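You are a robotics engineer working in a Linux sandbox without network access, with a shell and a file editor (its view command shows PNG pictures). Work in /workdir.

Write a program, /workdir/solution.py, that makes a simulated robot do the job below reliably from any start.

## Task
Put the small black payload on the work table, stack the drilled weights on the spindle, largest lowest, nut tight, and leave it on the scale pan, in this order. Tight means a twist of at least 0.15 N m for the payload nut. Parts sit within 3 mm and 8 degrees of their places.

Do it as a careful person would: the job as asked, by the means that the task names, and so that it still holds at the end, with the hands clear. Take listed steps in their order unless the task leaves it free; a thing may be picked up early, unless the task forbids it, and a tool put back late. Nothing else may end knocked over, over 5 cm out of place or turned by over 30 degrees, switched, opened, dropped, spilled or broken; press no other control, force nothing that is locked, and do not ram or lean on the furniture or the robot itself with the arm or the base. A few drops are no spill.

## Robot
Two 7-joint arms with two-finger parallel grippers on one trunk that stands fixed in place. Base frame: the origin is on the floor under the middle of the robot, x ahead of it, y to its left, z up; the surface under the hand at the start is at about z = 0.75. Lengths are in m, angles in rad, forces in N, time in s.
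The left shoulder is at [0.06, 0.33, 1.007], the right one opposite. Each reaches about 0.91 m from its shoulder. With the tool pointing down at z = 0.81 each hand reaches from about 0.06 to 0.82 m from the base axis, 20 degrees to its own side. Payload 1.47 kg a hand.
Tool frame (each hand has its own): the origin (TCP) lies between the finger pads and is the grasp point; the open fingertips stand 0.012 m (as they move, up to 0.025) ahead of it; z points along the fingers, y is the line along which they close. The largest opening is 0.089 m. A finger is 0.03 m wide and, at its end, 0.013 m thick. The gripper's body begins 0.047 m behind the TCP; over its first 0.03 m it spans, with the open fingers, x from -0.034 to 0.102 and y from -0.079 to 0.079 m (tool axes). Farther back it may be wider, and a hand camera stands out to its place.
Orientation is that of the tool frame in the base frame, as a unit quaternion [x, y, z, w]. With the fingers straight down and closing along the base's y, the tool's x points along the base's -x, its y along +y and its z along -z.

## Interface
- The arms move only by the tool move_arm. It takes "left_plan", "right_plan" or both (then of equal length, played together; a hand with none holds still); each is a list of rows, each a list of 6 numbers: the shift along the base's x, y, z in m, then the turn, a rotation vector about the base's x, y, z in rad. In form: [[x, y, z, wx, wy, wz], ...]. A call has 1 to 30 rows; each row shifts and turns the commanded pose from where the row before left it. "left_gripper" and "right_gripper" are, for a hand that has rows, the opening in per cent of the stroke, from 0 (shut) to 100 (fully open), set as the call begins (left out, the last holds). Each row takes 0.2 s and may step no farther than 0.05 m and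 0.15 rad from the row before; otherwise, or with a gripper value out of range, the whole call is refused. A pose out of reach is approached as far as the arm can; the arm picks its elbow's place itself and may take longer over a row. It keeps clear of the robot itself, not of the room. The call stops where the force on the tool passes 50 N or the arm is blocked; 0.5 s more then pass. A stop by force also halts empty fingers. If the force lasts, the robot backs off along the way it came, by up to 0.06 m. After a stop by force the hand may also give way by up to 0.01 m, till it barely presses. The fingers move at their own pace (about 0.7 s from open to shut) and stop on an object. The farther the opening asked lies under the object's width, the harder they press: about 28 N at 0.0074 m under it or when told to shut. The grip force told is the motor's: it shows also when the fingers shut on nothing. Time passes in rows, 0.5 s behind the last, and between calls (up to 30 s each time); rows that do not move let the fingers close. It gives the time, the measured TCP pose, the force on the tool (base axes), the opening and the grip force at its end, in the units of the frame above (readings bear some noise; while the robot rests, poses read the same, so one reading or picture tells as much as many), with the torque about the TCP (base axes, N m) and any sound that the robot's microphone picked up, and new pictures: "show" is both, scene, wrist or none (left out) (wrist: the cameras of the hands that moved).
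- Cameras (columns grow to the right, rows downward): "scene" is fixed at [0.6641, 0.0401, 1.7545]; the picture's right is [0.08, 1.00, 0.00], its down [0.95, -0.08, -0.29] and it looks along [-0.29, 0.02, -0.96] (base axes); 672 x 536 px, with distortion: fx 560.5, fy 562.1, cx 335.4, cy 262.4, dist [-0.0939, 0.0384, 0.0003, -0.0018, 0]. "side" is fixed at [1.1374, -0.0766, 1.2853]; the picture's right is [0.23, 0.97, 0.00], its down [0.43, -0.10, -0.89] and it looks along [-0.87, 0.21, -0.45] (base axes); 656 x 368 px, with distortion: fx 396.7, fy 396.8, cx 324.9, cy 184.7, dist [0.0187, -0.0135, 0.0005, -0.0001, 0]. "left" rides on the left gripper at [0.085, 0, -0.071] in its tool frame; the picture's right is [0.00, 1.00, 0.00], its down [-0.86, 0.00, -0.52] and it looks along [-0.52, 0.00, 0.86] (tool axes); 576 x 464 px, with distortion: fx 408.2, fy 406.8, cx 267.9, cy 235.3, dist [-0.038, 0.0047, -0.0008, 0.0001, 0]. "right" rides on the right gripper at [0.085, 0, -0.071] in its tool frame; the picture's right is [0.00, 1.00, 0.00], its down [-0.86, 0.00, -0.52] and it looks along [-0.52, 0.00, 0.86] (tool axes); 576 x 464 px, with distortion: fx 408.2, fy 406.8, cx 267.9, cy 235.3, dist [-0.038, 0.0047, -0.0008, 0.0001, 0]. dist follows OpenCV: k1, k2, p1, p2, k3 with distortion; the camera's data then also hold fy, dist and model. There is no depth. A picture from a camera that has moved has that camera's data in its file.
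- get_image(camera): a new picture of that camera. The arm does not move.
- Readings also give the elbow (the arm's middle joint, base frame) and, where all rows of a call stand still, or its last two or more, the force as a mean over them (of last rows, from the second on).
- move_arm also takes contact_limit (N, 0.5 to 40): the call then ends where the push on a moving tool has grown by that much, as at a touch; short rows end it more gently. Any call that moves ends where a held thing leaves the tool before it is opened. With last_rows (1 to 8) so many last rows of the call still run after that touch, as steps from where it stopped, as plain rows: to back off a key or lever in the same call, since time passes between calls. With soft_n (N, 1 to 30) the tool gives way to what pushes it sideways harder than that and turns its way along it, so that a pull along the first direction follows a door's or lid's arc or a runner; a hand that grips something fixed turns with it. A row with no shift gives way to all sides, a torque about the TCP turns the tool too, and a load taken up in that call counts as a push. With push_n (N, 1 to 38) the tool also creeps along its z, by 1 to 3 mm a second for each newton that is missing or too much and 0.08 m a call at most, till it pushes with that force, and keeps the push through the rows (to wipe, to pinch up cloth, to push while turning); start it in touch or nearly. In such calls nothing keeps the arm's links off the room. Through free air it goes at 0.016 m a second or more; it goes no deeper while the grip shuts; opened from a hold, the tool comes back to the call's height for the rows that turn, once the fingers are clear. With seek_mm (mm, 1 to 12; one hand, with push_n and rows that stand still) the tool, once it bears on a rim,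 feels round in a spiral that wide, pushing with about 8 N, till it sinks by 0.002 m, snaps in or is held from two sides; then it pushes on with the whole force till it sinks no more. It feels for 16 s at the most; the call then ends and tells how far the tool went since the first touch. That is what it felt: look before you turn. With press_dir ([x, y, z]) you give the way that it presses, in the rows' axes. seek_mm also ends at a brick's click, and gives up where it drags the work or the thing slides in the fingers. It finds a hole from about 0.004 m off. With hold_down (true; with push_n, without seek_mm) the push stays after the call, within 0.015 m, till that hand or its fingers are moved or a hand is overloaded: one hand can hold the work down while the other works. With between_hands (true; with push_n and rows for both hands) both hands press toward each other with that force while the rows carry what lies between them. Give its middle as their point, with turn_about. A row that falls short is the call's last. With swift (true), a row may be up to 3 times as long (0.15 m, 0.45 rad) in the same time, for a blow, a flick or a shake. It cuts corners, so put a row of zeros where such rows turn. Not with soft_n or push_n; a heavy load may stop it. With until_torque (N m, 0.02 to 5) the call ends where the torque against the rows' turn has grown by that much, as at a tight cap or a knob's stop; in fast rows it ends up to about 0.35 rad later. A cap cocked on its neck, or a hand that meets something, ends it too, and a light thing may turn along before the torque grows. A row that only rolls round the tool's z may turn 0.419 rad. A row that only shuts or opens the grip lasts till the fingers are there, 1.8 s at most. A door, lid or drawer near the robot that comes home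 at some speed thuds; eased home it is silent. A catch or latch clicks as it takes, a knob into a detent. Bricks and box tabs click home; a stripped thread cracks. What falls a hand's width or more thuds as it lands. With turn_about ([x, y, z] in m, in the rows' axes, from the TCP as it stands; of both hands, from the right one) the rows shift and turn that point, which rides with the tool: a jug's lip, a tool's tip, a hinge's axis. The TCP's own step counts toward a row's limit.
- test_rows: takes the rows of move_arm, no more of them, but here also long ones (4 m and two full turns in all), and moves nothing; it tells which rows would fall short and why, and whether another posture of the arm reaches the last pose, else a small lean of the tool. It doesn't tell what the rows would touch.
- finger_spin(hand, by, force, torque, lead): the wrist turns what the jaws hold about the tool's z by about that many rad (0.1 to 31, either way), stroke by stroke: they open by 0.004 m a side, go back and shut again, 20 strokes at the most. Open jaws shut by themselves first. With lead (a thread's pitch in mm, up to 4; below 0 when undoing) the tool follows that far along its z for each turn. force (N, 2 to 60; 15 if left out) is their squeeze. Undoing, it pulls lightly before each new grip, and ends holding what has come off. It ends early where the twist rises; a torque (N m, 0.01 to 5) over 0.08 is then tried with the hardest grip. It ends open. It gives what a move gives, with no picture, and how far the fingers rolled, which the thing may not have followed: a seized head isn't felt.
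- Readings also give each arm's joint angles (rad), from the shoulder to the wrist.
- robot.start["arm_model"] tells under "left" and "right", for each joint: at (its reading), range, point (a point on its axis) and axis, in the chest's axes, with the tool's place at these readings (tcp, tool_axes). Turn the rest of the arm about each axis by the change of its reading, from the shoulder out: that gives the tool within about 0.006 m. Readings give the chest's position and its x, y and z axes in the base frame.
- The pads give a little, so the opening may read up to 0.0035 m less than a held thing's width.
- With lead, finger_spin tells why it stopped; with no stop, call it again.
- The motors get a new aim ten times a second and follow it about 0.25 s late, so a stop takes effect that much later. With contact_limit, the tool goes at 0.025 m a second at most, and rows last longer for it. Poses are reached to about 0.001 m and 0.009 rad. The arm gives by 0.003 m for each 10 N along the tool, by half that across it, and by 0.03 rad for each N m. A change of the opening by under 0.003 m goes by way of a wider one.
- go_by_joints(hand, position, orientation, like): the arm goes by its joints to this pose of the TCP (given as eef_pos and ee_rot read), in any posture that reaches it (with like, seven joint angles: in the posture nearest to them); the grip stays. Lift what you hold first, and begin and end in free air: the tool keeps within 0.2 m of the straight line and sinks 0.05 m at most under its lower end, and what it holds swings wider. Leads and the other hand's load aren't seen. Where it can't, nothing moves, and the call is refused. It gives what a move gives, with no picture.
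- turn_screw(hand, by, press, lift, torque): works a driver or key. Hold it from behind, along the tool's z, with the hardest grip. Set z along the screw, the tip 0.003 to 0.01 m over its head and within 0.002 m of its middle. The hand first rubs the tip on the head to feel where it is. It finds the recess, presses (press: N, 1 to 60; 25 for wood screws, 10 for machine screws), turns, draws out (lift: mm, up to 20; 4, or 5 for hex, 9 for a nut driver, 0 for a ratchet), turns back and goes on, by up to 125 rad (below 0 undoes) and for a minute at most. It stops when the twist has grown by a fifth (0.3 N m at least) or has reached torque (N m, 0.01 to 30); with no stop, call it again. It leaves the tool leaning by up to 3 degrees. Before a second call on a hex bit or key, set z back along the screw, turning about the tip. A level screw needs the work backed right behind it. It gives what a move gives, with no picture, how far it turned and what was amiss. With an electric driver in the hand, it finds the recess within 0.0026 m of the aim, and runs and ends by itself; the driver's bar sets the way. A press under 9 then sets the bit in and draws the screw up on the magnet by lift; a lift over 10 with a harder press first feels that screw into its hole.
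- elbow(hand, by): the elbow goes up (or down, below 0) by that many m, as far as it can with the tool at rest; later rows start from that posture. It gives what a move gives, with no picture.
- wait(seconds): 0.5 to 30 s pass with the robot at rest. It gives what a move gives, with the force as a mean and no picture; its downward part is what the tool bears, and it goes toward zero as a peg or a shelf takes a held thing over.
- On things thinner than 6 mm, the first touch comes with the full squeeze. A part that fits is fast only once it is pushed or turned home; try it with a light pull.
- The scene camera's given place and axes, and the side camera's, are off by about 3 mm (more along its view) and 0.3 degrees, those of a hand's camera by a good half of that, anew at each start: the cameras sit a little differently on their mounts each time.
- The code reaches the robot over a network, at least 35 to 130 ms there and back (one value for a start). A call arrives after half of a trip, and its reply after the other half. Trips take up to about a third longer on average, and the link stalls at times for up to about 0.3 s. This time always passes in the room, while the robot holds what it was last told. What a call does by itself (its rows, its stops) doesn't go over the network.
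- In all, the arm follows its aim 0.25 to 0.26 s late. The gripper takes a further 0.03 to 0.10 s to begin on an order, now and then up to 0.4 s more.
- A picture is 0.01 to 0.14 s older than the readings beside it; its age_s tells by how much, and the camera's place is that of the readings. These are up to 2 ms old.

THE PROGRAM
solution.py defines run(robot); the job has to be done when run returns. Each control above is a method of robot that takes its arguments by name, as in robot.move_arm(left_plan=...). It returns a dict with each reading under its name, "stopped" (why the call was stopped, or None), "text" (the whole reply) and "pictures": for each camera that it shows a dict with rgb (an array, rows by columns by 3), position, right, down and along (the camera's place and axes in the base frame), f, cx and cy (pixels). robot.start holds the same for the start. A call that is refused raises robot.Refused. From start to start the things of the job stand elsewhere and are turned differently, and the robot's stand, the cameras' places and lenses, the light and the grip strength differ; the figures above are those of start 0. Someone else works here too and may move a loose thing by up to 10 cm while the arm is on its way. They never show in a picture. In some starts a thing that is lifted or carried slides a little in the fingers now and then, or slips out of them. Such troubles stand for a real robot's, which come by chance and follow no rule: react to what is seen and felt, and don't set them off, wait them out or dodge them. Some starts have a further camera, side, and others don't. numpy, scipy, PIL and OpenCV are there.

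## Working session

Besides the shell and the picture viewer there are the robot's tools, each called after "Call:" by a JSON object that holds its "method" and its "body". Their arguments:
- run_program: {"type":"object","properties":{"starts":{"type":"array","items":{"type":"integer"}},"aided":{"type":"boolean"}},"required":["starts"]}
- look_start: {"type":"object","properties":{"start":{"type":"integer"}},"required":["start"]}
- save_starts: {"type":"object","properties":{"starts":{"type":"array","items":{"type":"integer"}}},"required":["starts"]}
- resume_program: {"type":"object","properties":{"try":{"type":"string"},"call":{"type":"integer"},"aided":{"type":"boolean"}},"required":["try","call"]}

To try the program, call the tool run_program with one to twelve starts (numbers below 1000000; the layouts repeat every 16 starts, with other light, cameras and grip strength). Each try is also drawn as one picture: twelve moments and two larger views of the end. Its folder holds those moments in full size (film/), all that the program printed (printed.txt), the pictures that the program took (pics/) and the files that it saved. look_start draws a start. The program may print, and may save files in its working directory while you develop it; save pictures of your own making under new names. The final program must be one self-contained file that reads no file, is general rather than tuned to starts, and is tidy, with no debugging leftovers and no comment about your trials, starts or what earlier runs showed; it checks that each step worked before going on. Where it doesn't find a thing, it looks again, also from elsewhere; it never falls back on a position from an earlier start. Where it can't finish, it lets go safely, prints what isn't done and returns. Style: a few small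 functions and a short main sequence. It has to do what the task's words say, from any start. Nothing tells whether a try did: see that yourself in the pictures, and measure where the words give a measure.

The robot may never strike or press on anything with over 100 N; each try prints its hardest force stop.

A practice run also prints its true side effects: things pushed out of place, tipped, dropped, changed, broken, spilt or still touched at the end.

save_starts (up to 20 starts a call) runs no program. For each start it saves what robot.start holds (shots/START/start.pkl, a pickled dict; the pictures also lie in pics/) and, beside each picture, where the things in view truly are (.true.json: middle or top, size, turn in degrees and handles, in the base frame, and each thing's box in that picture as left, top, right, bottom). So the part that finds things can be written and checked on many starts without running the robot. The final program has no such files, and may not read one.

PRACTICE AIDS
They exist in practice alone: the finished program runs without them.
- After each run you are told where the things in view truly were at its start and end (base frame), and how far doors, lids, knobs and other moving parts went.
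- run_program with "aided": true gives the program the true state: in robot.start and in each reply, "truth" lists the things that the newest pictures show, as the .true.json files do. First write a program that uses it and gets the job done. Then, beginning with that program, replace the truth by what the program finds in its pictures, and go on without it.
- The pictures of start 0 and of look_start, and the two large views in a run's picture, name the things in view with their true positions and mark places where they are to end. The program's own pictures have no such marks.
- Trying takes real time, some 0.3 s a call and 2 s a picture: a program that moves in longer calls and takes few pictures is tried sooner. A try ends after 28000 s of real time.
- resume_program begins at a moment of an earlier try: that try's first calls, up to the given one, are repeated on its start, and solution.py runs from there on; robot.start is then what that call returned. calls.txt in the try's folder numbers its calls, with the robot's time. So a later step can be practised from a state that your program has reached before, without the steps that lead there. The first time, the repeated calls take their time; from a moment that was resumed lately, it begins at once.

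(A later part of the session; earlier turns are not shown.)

View /workdir/runs/016_start5/film.png

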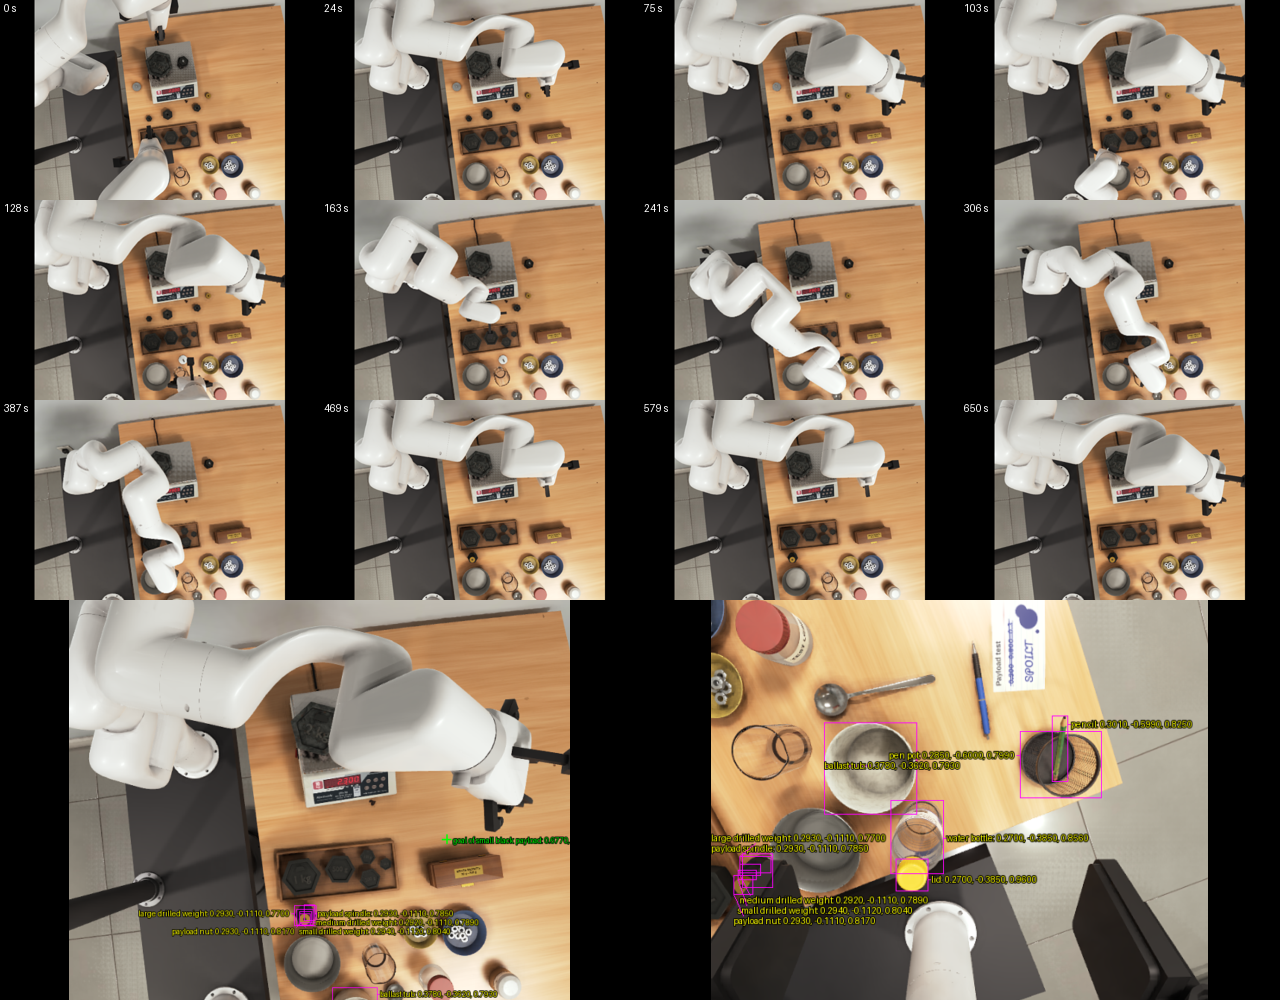

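```bash
cd /workdir; ls; wc -l src/*.py; cat src/head.py; cat src/vision.py
```

```text
base.py
build.sh
cal.py
clean.py
cmd_.py
data.py
drops.py
exp1.py
held.py
holes.py
kin.py
lg.py
mont.py
pics
runs
shots
solution.py
src
src_v1
start0
t1.py
t_arm.py
t_col.py
t_cov.py
t_find.py
t_fit.py
t_map.py
t_taper.py
t_taper2.py
truth.py
viz
  172 src/arm.py
   76 src/dev.py
   47 src/head.py
  426 src/job.py
  236 src/vision.py
  957 total
"""Takes the payload off the scale, stacks the drilled weights on the spindle, tightens the nut
and leaves the stack on the scale pan."""
from collections import namedtuple
from functools import partial

import cv2
import numpy as np
from scipy import ndimage
from scipy.optimize import least_squares
from scipy.spatial.transform import Rotation

Pose = namedtuple("Pose", "position yaw tilt")
Sighting = namedtuple("Sighting", "foot yaw score misfit")
Hold = namedtuple("Hold", "part offset tilt")
# A part's outline has `radius` (half the width across flats) at `height`, and `low_radius` at `low`.
# `top` is the height of its middle: the hole's mouth, the rod's tip or the screw's head.
# The fingertips grip it `grip_height` over its foot.
Part = namedtuple("Part", "name colour hexagon radius height low_radius low top grip_width grip_height")

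LARGE = Part("large weight", "iron", True, 0.023, 0.021, 0.0202, 0.001, 0.0198, 0.046, 0.003)
MEDIUM = Part("medium weight", "iron", True, 0.017, 0.017, 0.015, 0.001, 0.0165, 0.034, 0.003)
SMALL = Part("small weight", "iron", True, 0.0136, 0.013, 0.012, 0.001, 0.012, 0.0272, 0.003)
NUT = Part("nut", "brass", False, 0.0127, 0.014, 0.0127, 0.0045, 0.0139, 0.0258, 0.003)
SPINDLE = Part("spindle", "steel", False, 0.022, 0.009, 0.022, 0.009, 0.07, 0.006, 0.045)
STACK = Part("stack", "iron", True, 0.023, 0.03, 0.0202, 0.01, 0.0739, 0.0258, 0.063)
PAYLOAD = LARGE._replace(name="payload", top=0.038)
BIG_WEIGHT = LARGE._replace(name="weight on the pan", radius=0.056, height=0.044, low_radius=0.05)

TABLE, PAN, CLUTTER_TOP, HOVER = 0.75, 0.857, 0.795, 0.94
ROD_TIP, ROD_RADIUS, HOLE_RADIUS, SCREW_RADIUS = 0.82, 0.003, 0.0037, 0.005
SEATS = {LARGE: 0.759, MEDIUM: 0.780, SMALL: 0.797, NUT: 0.810}
SCALE_SIZE = np.array([0.233, 0.289])
AREA = (0.16, 0.92), (-0.3, 0.62)
FULL_OPENING, ELBOW_BULGE = 0.0889, 0.11
UP = np.array([0.0, 0.0, 1.0])

PARKS = {"left": Pose(np.array([0.64, 0.12, 1.25]), 2.8, 0.8),
         "right": Pose(np.array([0.35, -0.45, 1.2]), 2.75, 0.3)}
LOOKOUTS = {"right": [Pose(np.array([0.30, 0.02, 1.04]), -np.pi / 2, 0.7),
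                      Pose(np.array([0.50, -0.06, 1.04]), np.pi, 0.54)],
            "left": [Pose(np.array([0.68, 0.05, 1.04]), np.pi, 0.54),
                     Pose(np.array([0.60, 0.20, 1.08]), np.pi, 0.25)]}
MEETING = np.array([0.45, 0.0, 0.95])
TILTS = np.radians([0, 8, 16, 24, 32, -8, -16])
WOUND, STROKE, STROKES = np.radians(335), np.radians(310), 8
NUDGES = 0.001 * np.array([[0, 0], [0, 0], [1.2, 0], [-1.2, 0], [0, 1], [0, -1]])
TIGHT_ENOUGH, AMPLY_TIGHT = 0.18, 0.24


def unit(angle):
    return np.stack([np.cos(angle), np.sin(angle), np.zeros_like(angle)], -1)


def apart(a, b):
    return np.linalg.norm((a - b)[..., :2], axis=-1)


def plane(xs, ys, z):
    return np.stack(np.broadcast_arrays(xs[:, None], ys[None, :], z), -1)


class View:
    """A picture with its camera, and its colours measured against the table's wood."""

    def __init__(self, picture, mount_error=np.zeros(6)):
        self.lens = picture
        self.correct(mount_error)
        rgb = cv2.GaussianBlur(picture["rgb"].astype(np.float32), (0, 0), 0.7) + 6
        light = rgb.mean(2)
        red, yellow = np.log(rgb[..., 0] / rgb[..., 1]), np.log(rgb[..., 1] / rgb[..., 2])
        woody = (red > 0.12) & (red < 0.55) & (yellow > 0.2) & (yellow < 0.75) & (light > 70)
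        red0, yellow0, light0 = [np.median(c[woody]) if woody.any() else usual
                                 for c, usual in ((red, 0.3), (yellow, 0.4), (light, 150))]
        shade = light / np.float32(light0)
        red, yellow = red - np.float32(red0), yellow - np.float32(yellow0)
        self.layers = {
            "light": shade,
            "bright": np.log(shade),
            "dark": -np.log(shade),
            "iron": 1 - np.minimum(shade / 0.8, 1),
            "brass": np.clip((yellow - red) / 0.6, 0, 1),
            "steel": np.clip(-(red + yellow) / np.float32(red0 + yellow0), 0, 1) * np.minimum(shade / 0.4, 1),
            "wood": np.float32((abs(red) < 0.18) & (abs(yellow) < 0.16) & (shade > 0.68)),
        }

    def correct(self, mount_error):
        axes = np.array([self.lens[k] for k in ("right", "down", "along")]).T
        self.eye = self.lens["position"] + axes @ mount_error[:3]
        self.axes = axes @ Rotation.from_rotvec(mount_error[3:]).as_matrix()
        return self

    def project(self, points):
        local = (points - self.eye) @ self.axes
        depth = np.maximum(local[..., 2], 1e-6)
        x, y = np.clip(local[..., 0] / depth, -1.2, 1.2), np.clip(local[..., 1] / depth, -1.2, 1.2)
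        k1, k2, p1, p2, k3 = self.lens["dist"]
        r2 = x * x + y * y
        gain = 1 + r2 * (k1 + r2 * (k2 + r2 * k3))
        u = x * gain + 2 * p1 * x * y + p2 * (r2 + 2 * x * x)
        v = y * gain + 2 * p2 * x * y + p1 * (r2 + 2 * y * y)
        return self.lens["f"] * u + self.lens["cx"], self.lens["fy"] * v + self.lens["cy"]

    def sample(self, layer, points):
        u, v = self.project(points)
        return ndimage.map_coordinates(self.layers[layer], [v, u], order=1)

    def pixel_size(self, point):
        return np.linalg.norm(point - self.eye) / self.lens["f"]


def outline(view, part, foot, yaw):
    """Points of a standing part's silhouette, and their outward directions."""
    if part.hexagon:
        out = unit(np.repeat(yaw + np.radians(np.arange(30, 390, 60)), 12))
        shape = out + np.tile(np.linspace(-0.45, 0.45, 12), 6)[:, None] * np.cross(UP, out)
    else:
        shape = out = unit(np.radians(np.arange(0, 360, 5.0)))
    top = foot + part.radius * shape + part.height * UP
    low = foot + part.low_radius * shape + part.low * UP
    side_shows = (np.cross(np.cross(UP, out), top - low) * (view.eye - top)).sum(1) > 0
    return np.where(side_shows[:, None], low, top), out


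def edge_offsets(view, layer, points, out, reach):
    """How far outward of each point the layer falls most steeply, and by how much."""
    step = view.pixel_size(points[0]) / 2
    offsets = np.arange(-int(reach / step) - 3, int(reach / step) + 4) * step
    profile = view.sample(layer, points[:, None] + offsets[:, None] * out[:, None])
    fall = profile[:, :-4] - profile[:, 4:]
    best, rows = fall[:, 1:-1].argmax(1) + 1, np.arange(len(fall))
    before, peak, after = (fall[rows, best + k] for k in (-1, 0, 1))
    vertex = np.clip((before - after) / np.minimum(before - 2 * peak + after, -1e-9) / 2, -1, 1)
    return offsets[best + 2] + vertex * step, peak


def fit_edges(view, layer, model, foot, yaw, reach, faint):
    """Move a model onto the picture's edges. Gives the pose, the share that fits, and the misfit in size."""
    foot, size = np.array(foot, float), max(view.pixel_size(foot), 0.0004)
    for span in (reach, reach / 2, reach / 4, 0):
        points, out = model(foot, yaw)
        found, strength = edge_offsets(view, layer, points, out, max(span, 2.5 * size))
        design = np.c_[out[:, :2], np.cross(points - foot, out)[:, 2], np.ones(len(out))]
        trust = weight = np.clip(strength / faint - 1, 0, 1)
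        for slack in np.geomspace(max(span, 2 * size), size, 5):
            normal = design.T @ (design * weight[:, None]) + np.diag([0.1, 0.1, 1e-5, 3])
            change = np.linalg.solve(normal, design.T @ (found * weight))
            weight = trust * np.exp(-((found - design @ change) / slack) ** 2)
        foot[:2] += change[:2]
        yaw += change[2]
    return Sighting(foot, yaw, weight.mean(), change[3])


def ring(radius, height, foot, yaw):
    out = unit(np.radians(np.arange(0, 360, 10.0)))
    return foot + radius * out + height * UP, out


def ring_light(view, foot, radius, height):
    return view.sample("light", ring(radius, height, foot, 0)[0])


def patches(view, layer, radius, level, height):
    """Feet of the things that show a round patch of that layer, the likeliest first."""
    points = plane(np.arange(*AREA[0], 0.002), np.arange(*AREA[1], 0.002), level + height)
    cells = np.arange(-int(900 * radius), int(900 * radius) + 1) * 0.002 / radius
    r = np.hypot(cells[:, None], cells[None, :])
    inner, outer = r < 0.9, (r > 1.3) & (r < 1.8)
    response = cv2.filter2D(view.sample(layer, points), -1, inner / inner.sum() - outer / outer.sum())
    steep = apart(points, view.eye) < view.eye[2] - level
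    peaks = (response > 0.15) & (response == ndimage.maximum_filter(response, 11)) & steep
    return points[peaks][np.argsort(-response[peaks])][:12] - height * UP


def fit_outline(view, part, foot, reach):
    fits = [fit_edges(view, part.colour, partial(outline, view, part), foot, yaw, reach, 0.08)
            for yaw in np.radians([0, 20, 40] if part.hexagon else [0])]
    return max(fits, key=lambda seen: seen.score)


def find_payload(view, level):
    """The payload shows as a bright screw head in the middle of a black hexagon."""
    for foot in patches(view, "bright", SCREW_RADIUS, level, PAYLOAD.top):
        head = fit_edges(view, "bright", partial(ring, SCREW_RADIUS, PAYLOAD.top), foot, 0, 0.003, 0.1)
        inside, *around = (ring_light(view, head.foot, r, PAYLOAD.top) for r in (0.003, 0.009, 0.012, 0.015))
        if head.score > 0.6 and abs(head.misfit) < 0.001 and np.median(inside) > 1.5 * np.percentile(around, 95):
            body = fit_outline(view, PAYLOAD, head.foot, 0.003)
            if body.score > 0.2:
                yield head._replace(yaw=body.yaw, score=(head.score + body.score) / 2)


def find_part(view, part, level):
    """Weights and nut are told by outline, size and hole, the spindle by its bare grey disc."""
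    for foot in patches(view, part.colour, part.radius, level, 0.7 * part.height):
        seen = fit_outline(view, part, foot, max(0.006, part.radius / 4))
        middle, around = (np.median(ring_light(view, seen.foot, r, part.height - 0.001)) for r in (0.0015, 0.0065))
        if part is BIG_WEIGHT:
            likely = seen.score > 0.25 and abs(seen.misfit) < 0.004
        else:
            marked = around > 0.36 if part is SPINDLE else part is STACK or middle < 0.8 * around
            likely = marked and seen.score > (0.45 if part is STACK else 0.6) and abs(seen.misfit) < 0.0012
        if likely:
            yield seen


def find(views, part, level=TABLE, allowed=lambda foot: True):
    """The best sighting of the part, standing at that level, or None. Sharp views count for more."""
    found = [(seen.score - 100 * view.pixel_size(seen.foot), seen) for view in views
             for seen in (find_payload(view, level) if part is PAYLOAD else find_part(view, part, level))
             if allowed(seen.foot)]
    return max(found, key=lambda pair: pair[0])[1] if found else None


def fit_hole(view, part, foot, reach):
    hole = partial(ring, HOLE_RADIUS, part.top)
    seen = fit_edges(view, "dark", hole, foot, 0, reach, 0.04)
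    return seen.foot if seen.score > 0.4 and abs(seen.misfit) < 0.0007 else None


def rod_outline(view, lowest, foot, yaw):
    """The sides and the far end of the rod, where it stands out of the stack."""
    away = np.arctan2(*(foot - view.eye)[1::-1])
    out = unit(away + np.radians(np.r_[[-90.0] * 10, np.linspace(-60, 60, 12), [90] * 10]))
    sides = np.linspace(lowest + 0.005, ROD_TIP - 0.002, 10)
    heights = np.r_[sides, [ROD_TIP - 0.0007] * 12, sides] - foot[2]
    return foot + ROD_RADIUS * out + heights[:, None] * UP, out


def fit_rod(view, foot, seat):
    """The foot of the rod itself, where it can be made out over a stack as high as `seat`."""
    seen = fit_edges(view, "light", partial(rod_outline, view, seat), foot, 0, 0.002, 0.05)
    return seen.foot if seen.score > 0.5 and abs(seen.misfit) < 0.0008 and apart(seen.foot, foot) < 0.002 else foot


class Table:
    """The table from above: where it ends, and how high the scale and the clutter stand on it."""

    STEP = 0.004

    def __init__(self, views, payload, parts):
        self.points = plane(np.arange(*AREA[0], self.STEP), np.arange(*AREA[1], self.STEP), TABLE)
        wood = np.any([ndimage.binary_opening(view.sample("wood", self.points) > 0.9, np.ones((4, 4)))
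                       for view in views], 0)
        rim = cv2.convexHull(cv2.findNonZero(np.uint8(wood)))
        top = cv2.fillConvexPoly(np.zeros(wood.shape, np.uint8), rim, 1) > 0
        self.inside = -self.distance(np.pad(top[1:-1, 1:-1], 1))
        self.left_edge = self.points[top][:, 1].max()
        self.scale = self.scale_outline(wood, payload)
        clutter = top & ~wood & (self.distance(self.scale) > 0.05)
        for part, seen in parts.items():
            clutter &= ~self.near(seen.foot, part.radius + 0.015)
        big = find(views, BIG_WEIGHT, PAN, self.on_scale)
        self.levels = [(CLUTTER_TOP, self.distance(ndimage.binary_opening(clutter, np.ones((4, 4))))),
                       (PAN, self.distance(self.scale)),
                       (PAN + BIG_WEIGHT.height, self.distance(self.near(big.foot, 0.065) if big else self.scale))]

    def scale_outline(self, wood, payload):
        """The rectangle of the scale's size, under the payload, that hides the table best."""
        def within(points, yaw, margin):
            sides = unit(yaw + np.array([0, np.pi / 2]))
            return (abs(points @ sides.T) < SCALE_SIZE / 2 + margin).all(-1)

        cells = np.arange(-55, 56) * self.STEP
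        fits = []
        for yaw in np.radians(np.arange(-90, 90, 2.0)):
            inner, outer = (within(plane(cells, cells, 0), yaw, margin) for margin in (0, 0.015))
            match = cv2.filter2D(np.float32(wood), -1, np.float32(outer) - 3 * inner, borderType=0)
            match[~within(self.points - payload, yaw, -0.02)] = -np.inf
            fits.append((match.max(), yaw, match.argmax()))
        _, yaw, middle = max(fits)
        return within(self.points - self.points.reshape(-1, 3)[middle], yaw, 0.002)

    def distance(self, mask):
        return (ndimage.distance_transform_edt(~mask) - ndimage.distance_transform_edt(mask)) * self.STEP

    def cell(self, points):
        index = np.round((points - self.points[0, 0])[..., :2] / self.STEP).astype(int)
        return tuple(np.clip(index[..., k], 0, self.points.shape[k] - 1) for k in (0, 1))

    def near(self, point, radius):
        return apart(self.points, point) < radius

    def on_scale(self, point):
        return self.scale[self.cell(point)]
```

```bash
cd /workdir; cat src/arm.py; cat src/dev.py; cat build.sh
```

```text
class Trouble(Exception):
    """A step did not work."""


def orientation(pose):
    """Tool down, turned by yaw, and leaning by tilt about the line along which it closes."""
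    return Rotation.from_euler("ZY", [pose.yaw, np.pi + pose.tilt]).as_matrix()


def at_height(pose, z):
    return pose._replace(position=np.r_[pose.position[:2], z])


def shifted(pose, shift):
    return pose._replace(position=pose.position + shift)


def hover_over(pose):
    return at_height(pose, max(HOVER, pose.position[2] + 0.09))


def fingertip(width):
    """How far ahead of the TCP the fingertips stand at this opening."""
    return np.sqrt(0.055 ** 2 - (width / 2 - 0.009) ** 2) - 0.03


def grip_pose(part, foot, yaw, tilt):
    tips = foot + (part.grip_height + 0.015 * abs(np.sin(tilt))) * UP
    return Pose(tips - orientation(Pose(tips, yaw, tilt))[:, 2] * fingertip(part.grip_width), yaw, tilt)


def hand_outline(width):
    """Points round the fingers, the body and the camera, in the tool's axes."""
    fingers = [(x, width / 2 + thick, z) for x in (-0.015, 0, 0.015)
               for thick, z in ((0, fingertip(width)), (0.013, fingertip(width)), (0.02, 0), (0.03, -0.025))]
    rim = [(-0.034, 0), (-0.034, 0.055), (-0.02, 0.076), (0.02, 0.076), (0.102, 0.045), (0.102, 0)]
    body = [(x, y, z) for a, b in zip(rim, rim[1:]) for x, y in np.linspace(a, b, 5) for z in (-0.047, -0.09)]
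    half = np.array(fingers + body)
    return np.r_[half, half * [1, -1, 1]]


class Arm:
    def __init__(self, robot, side):
        self.robot, self.side, self.sign = robot, side, 1 if side == "left" else -1
        self.model = {key: np.array(value) for key, value in robot.start["arm_model"][side].items()}
        self.chest = np.array(robot.start["chest position"])
        self.shoulder = self.chest + self.model["point"][0]
        self.wall = self.shoulder[1] + ELBOW_BULGE if side == "left" else np.inf
        self.mount_error, self.calibrated, self.parked, self.held = np.zeros(6), False, False, None
        self.read(robot.start)
        self.aim = self.position, self.rotation
        camera = robot.start["pictures"][side]
        self.mount = {key: self.rotation.T @ camera[key] for key in ("right", "down", "along")}
        self.mount["position"] = self.rotation.T @ (camera["position"] - self.position)

    def read(self, reply):
        self.position = np.array(reply[self.side + "_eef_pos"])
        self.rotation = Rotation.from_quat(reply[self.side + "_ee_rot"]).as_matrix()
        self.yaw = np.arctan2(-self.rotation[0, 1], self.rotation[1, 1])
        self.width = reply[self.side + "_gripper_width"]
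        self.load = -reply[self.side + "_ft_force"][2]

    def call(self, control, aim, **arguments):
        """Run a control that aims the tool at a position and rotation, and notice a lost part."""
        try:
            reply = getattr(self.robot, control)(**arguments)
        except self.robot.Refused as refusal:
            raise Trouble(f"the {self.side} arm refused to move: {refusal}")
        self.read(reply)
        arrived = not reply["stopped"] and np.linalg.norm(aim[0] - self.position) < 0.004
        self.aim = aim if arrived else (self.position, self.rotation)
        if self.held and (self.width < 0.7 * self.held.part.grip_width or "left the tool" in str(reply["stopped"])):
            name, self.held = self.held.part.name, None
            raise Trouble(f"the {name} slipped out of the fingers")
        return reply

    def held_foot(self):
        return self.position + self.rotation @ self.held.offset

    def bearing(self, point):
        return np.arctan2(point[1] - self.shoulder[1], point[0] - self.shoulder[0])

    def chain(self, joints):
        """Where the joints' axes and the tool are at these angles."""
        turn, shift, points, axes = np.eye(3), self.chest, [], []
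        for point, axis, angle in zip(self.model["point"], self.model["axis"], joints - self.model["at"]):
            points.append(turn @ point + shift)
            axes.append(turn @ axis)
            turn = turn @ cv2.Rodrigues(axis * angle)[0]
            shift = points[-1] - turn @ point
        return np.array(points), np.array(axes), turn @ self.model["tcp"] + shift, turn @ self.model["tool_axes"].T

    def posture(self, pose):
        """Joint angles for the pose, with the elbow up and clear of the wall, or None."""
        goal, bearing, free = orientation(pose), self.bearing(pose.position), [0, 1, 3, 4, 5, 6]
        roll = (pose.yaw - bearing) % (2 * np.pi) - np.pi
        joints = np.array([-self.sign * bearing, 0.2, 0, 1.6, 0, 1.35, self.sign * roll])
        for _ in range(20):
            points, axes, position, rotation = self.chain(joints)
            error = np.r_[pose.position - position, Rotation.from_matrix(goal @ rotation.T).as_rotvec()]
            if np.linalg.norm(error) < 1e-4:
                low, high = self.model["range"].T
                easy = (joints > low + 0.1).all() and (joints < high - 0.1).all() and joints[3] > 0.62
                return joints if easy and points[3, 1] + ELBOW_BULGE * abs(axes[3, 1]) < self.wall else None
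            jacobian = np.c_[np.cross(axes, position - points), axes][free].T
            change = np.linalg.solve(jacobian.T @ jacobian + 1e-4 * np.eye(6), jacobian.T @ error)
            joints[free] += change / max(1, abs(change).max() / 0.5)
        return None

    def reaches(self, *poses):
        return all(self.posture(pose) is not None for pose in poses)

    def travel(self, pose):
        """Go through free air by the joints, which keeps the elbow in a known place."""
        joints, rotation = self.posture(pose), orientation(pose)
        if joints is None:
            raise Trouble(f"a place is out of the {self.side} arm's reach")
        self.parked = False
        reply = self.call("go_by_joints", (pose.position, rotation), hand=self.side, position=pose.position.tolist(),
                          orientation=Rotation.from_matrix(rotation).as_quat().tolist(), like=joints.tolist())
        if reply["stopped"] or np.linalg.norm(self.position - pose.position) > 0.01:
            raise Trouble(f"the {self.side} arm did not get there: {reply['stopped']}")

    def rows(self, shift=np.zeros(3), turn=np.zeros(3), count=1, **options):
        aim = self.aim[0] + shift, Rotation.from_rotvec(turn).as_matrix() @ self.aim[1]
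        options[self.side + "_plan"] = [(np.r_[shift, turn] / count).tolist()] * count
        return self.call("move_arm", aim, **options)

    def move(self, position, rotation=None, step=0.03, **options):
        """Go in a straight line. Tells whether something stopped the hand."""
        shift = position - self.aim[0]
        turn = np.zeros(3) if rotation is None else Rotation.from_matrix(rotation @ self.aim[1].T).as_rotvec()
        count = int(min(30, 1 + max(np.linalg.norm(shift) / step, np.linalg.norm(turn) / 0.14)))
        return bool(self.rows(shift, turn, count, **options)["stopped"])

    def feel_to(self, position, limit=5, step=0.005):
        """Go slowly, up to the first touch. Tells whether there was one."""
        return self.move(position, step=step, contact_limit=limit)

    def rise(self, z):
        if self.aim[0][2] < z - 0.002:
            self.move(np.r_[self.aim[0][:2], z])

    def spin(self, angle, **options):
        return self.rows(turn=angle * UP, count=int(np.ceil(abs(angle) / 0.4)), **options)

    def fingers(self, width):
        self.held = None
        self.rows(**{self.side + "_gripper": min(100.0, 100 * width / FULL_OPENING)})

    def grips(self, width):
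        """Shut the fingers. Tells whether they stopped on something of that width."""
        self.fingers(0)
        return abs(self.width - width) < 0.0025

    def opening(self, part):
        return part.grip_width + (0.009 if self.calibrated and part in SEATS else 0.016)

    def look(self):
        """A picture, with the camera placed by the tool's pose, which is the steadier reading."""
        picture = dict(self.rows(show="wrist")["pictures"][self.side])
        picture.update({key: self.rotation @ vector for key, vector in self.mount.items()})
        picture["position"] += self.position
        return View(picture, self.mount_error)

    def park(self):
        if not self.parked:
            self.rise(HOVER)
            self.travel(PARKS[self.side])
            self.parked = True


# ---------------- dev harness ----------------
import pickle, time, traceback
_LOG = []; _TRUTH = {}; _TXT = []
_NAMES = {'large weight': 'large drilled weight', 'medium weight': 'medium drilled weight', 'small weight': 'small drilled weight', 'nut': 'payload nut', 'spindle': 'payload spindle', 'payload': 'small black payload', 'stack': 'payload spindle'}
def _say(*a):
    _TXT.append(' '.join(str(x) for x in a))
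class _Spy:
    def __init__(s, robot): s._r = robot; s.start = robot.start; s.Refused = robot.Refused; s.n = 0; s.t = 0
    def __getattr__(s, name):
        def f(**kw):
            s.n += 1
            try: r = getattr(s._r, name)(**kw)
            except s._r.Refused as e:
                _say('REFUSED', name, e); raise
            s.t = r.get('time', s.t)
            t = r.get('truth'); t = t.get('things', t) if isinstance(t, dict) else t
            if t and r.get('pictures'): _TRUTH.update({x['name']: x for x in t})
            keep = {k: v for k, v in r.items() if k not in ('pictures', 'truth')}
            _LOG.append(dict(n=s.n, name=name, kw=kw, r=keep, pics=r.get('pictures'), truth={x['name']: x for x in t or []} if r.get('pictures') else None))
            odd = [k for k in r if 'leant' in k or 'reach' in k or 'sound' in k or 'heard' in k]
            if odd or (r.get('stopped') and 'contact_limit' not in kw): _say('  !', s.n, name, r.get('stopped'), [(k, r[k]) for k in odd])
            return r
        return f
def _wrap(name, show):
    g = globals(); f = g[name]
    def w(*a, **k):
        try: out = f(*a, **k)
        except Trouble as e:
            _say(f'{_SPY.n} t{_SPY.t:.0f} {name} TROUBLE {e}'); raise
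        try: _say(f'{_SPY.n} t{_SPY.t:.0f} {name}', show(out, *a, **k))
        except Exception as e: _say(name, 'showfail', repr(e))
        return out
    g[name] = w
def _mm(v): return np.round(np.array(v) * 1000, 1).tolist()
def _err(part, foot):
    t = _TRUTH.get(_NAMES.get(part.name))
    return (_mm(foot[:2] - t['centre'][:2]), _mm(foot[2] - t['foot_top_z'][0]), t['tilt']) if t else ''
def _note(kind, **k): _LOG.append(dict(name='note', kind=kind, n=_SPY.n, **k))
def _s_look(o, b):
    _note('table', table=dict(vars(b.table)), places={p.name: tuple(s) for p, s in b.places.items()})
    return {p.name[:3]: (s.foot[:2].round(3).tolist(), round(float(s.score), 2)) for p, s in b.places.items()}, 'edge', round(b.table.left_edge, 3)
def _s_approach(o, b, part, arms):
    arm, p = o
    room = b.room(p.position + hand_outline(arm.opening(part)) @ orientation(p).T, part).min()
    return part.name[:3], arm.side[0], p.position.round(3), 'yaw', round(np.degrees(p.yaw) % 360), 'tilt', round(np.degrees(p.tilt)), 'room', _mm(room), _err(part, b.places[part].foot)
def _s_hold(o, b, arm, part, tilt):
    _note('pick', part=part.name, side=arm.side, mount=arm.mount_error, foot=arm.held_foot(), tilt=tilt, cam=arm.mount)
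    return part.name[:3], _mm(arm.held.offset), _err(part, arm.held_foot())
def _s_rod(tip, b, arm, pose, base):
    off = _LAST['off']; rod = tip + orientation(pose) @ off; foot = arm.position + arm.rotation @ off
    _note('rod', part=arm.held.part.name, side=arm.side, mount=arm.mount_error, foot=foot, rod=rod, tilt=pose.tilt, cam=arm.mount, hexagon=b.places[base].foot)
    return _err(SPINDLE, rod)[:1], 'hex', _mm((rod - b.places[base].foot)[:2]), 'slid', _mm(off - arm.held.offset), _err(arm.held.part, foot)
_LAST = {}
_sh = sight_hold
def sight_hold(arm, view):
    _LAST['off'] = _sh(arm, view); return _LAST['off']
_wrap('look_around', _s_look); _wrap('approach', _s_approach); _wrap('take_hold', _s_hold); _wrap('sight_rod', _s_rod)
_wrap('put_on_table', lambda o, b, arm, m: arm.position.round(3))
_wrap('calibrate', lambda o, b, arm: (arm.side, _mm(arm.mount_error), _err(SPINDLE, b.places[SPINDLE].foot)[:1]))
_wrap('enters', lambda o, arm, tip, depth: (bool(o), _mm(arm.position - tip), _mm(depth)))
_wrap('reach_nut', lambda o, b: _err(SPINDLE, b.places[STACK].foot))
_wrap('twist', lambda o, arm: round(o, 3))
for _n in ('slip_on', 'turn_nut', 'tighten', 'leave_on_pan', 'free_hands', 'clear_pan'): _wrap(_n, lambda o, *a, **k: '')
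_run = run
def run(robot):
    global _SPY
    _SPY = _Spy(robot); t0 = time.process_time()
    try: _run(_SPY)
    except Exception: print(traceback.format_exc()[-900:])
    _say('cpu', round(time.process_time() - t0))
    open('trace.txt', 'w').write('\n'.join(_TXT).replace('np.float64', '').replace('array', '').replace("'", '').replace(', ', ',') + '\n')
    for e in _LOG:
        for p in (e.get('pics') or {}).values(): p['rgb'] = cv2.imencode('.png', p['rgb'])[1]
    pickle.dump(_LOG, open('log.pkl', 'wb'))
#!/bin/sh
# ./build.sh [dev]
cd /workdir; cat src/head.py src/vision.py src/arm.py src/job.py > clean.py
if [ "$1" = dev ]; then cat clean.py src/dev.py > solution.py; else cp clean.py solution.py; fi
python3 -c "import ast;ast.parse(open('solution.py').read())" && wc -l clean.py
```

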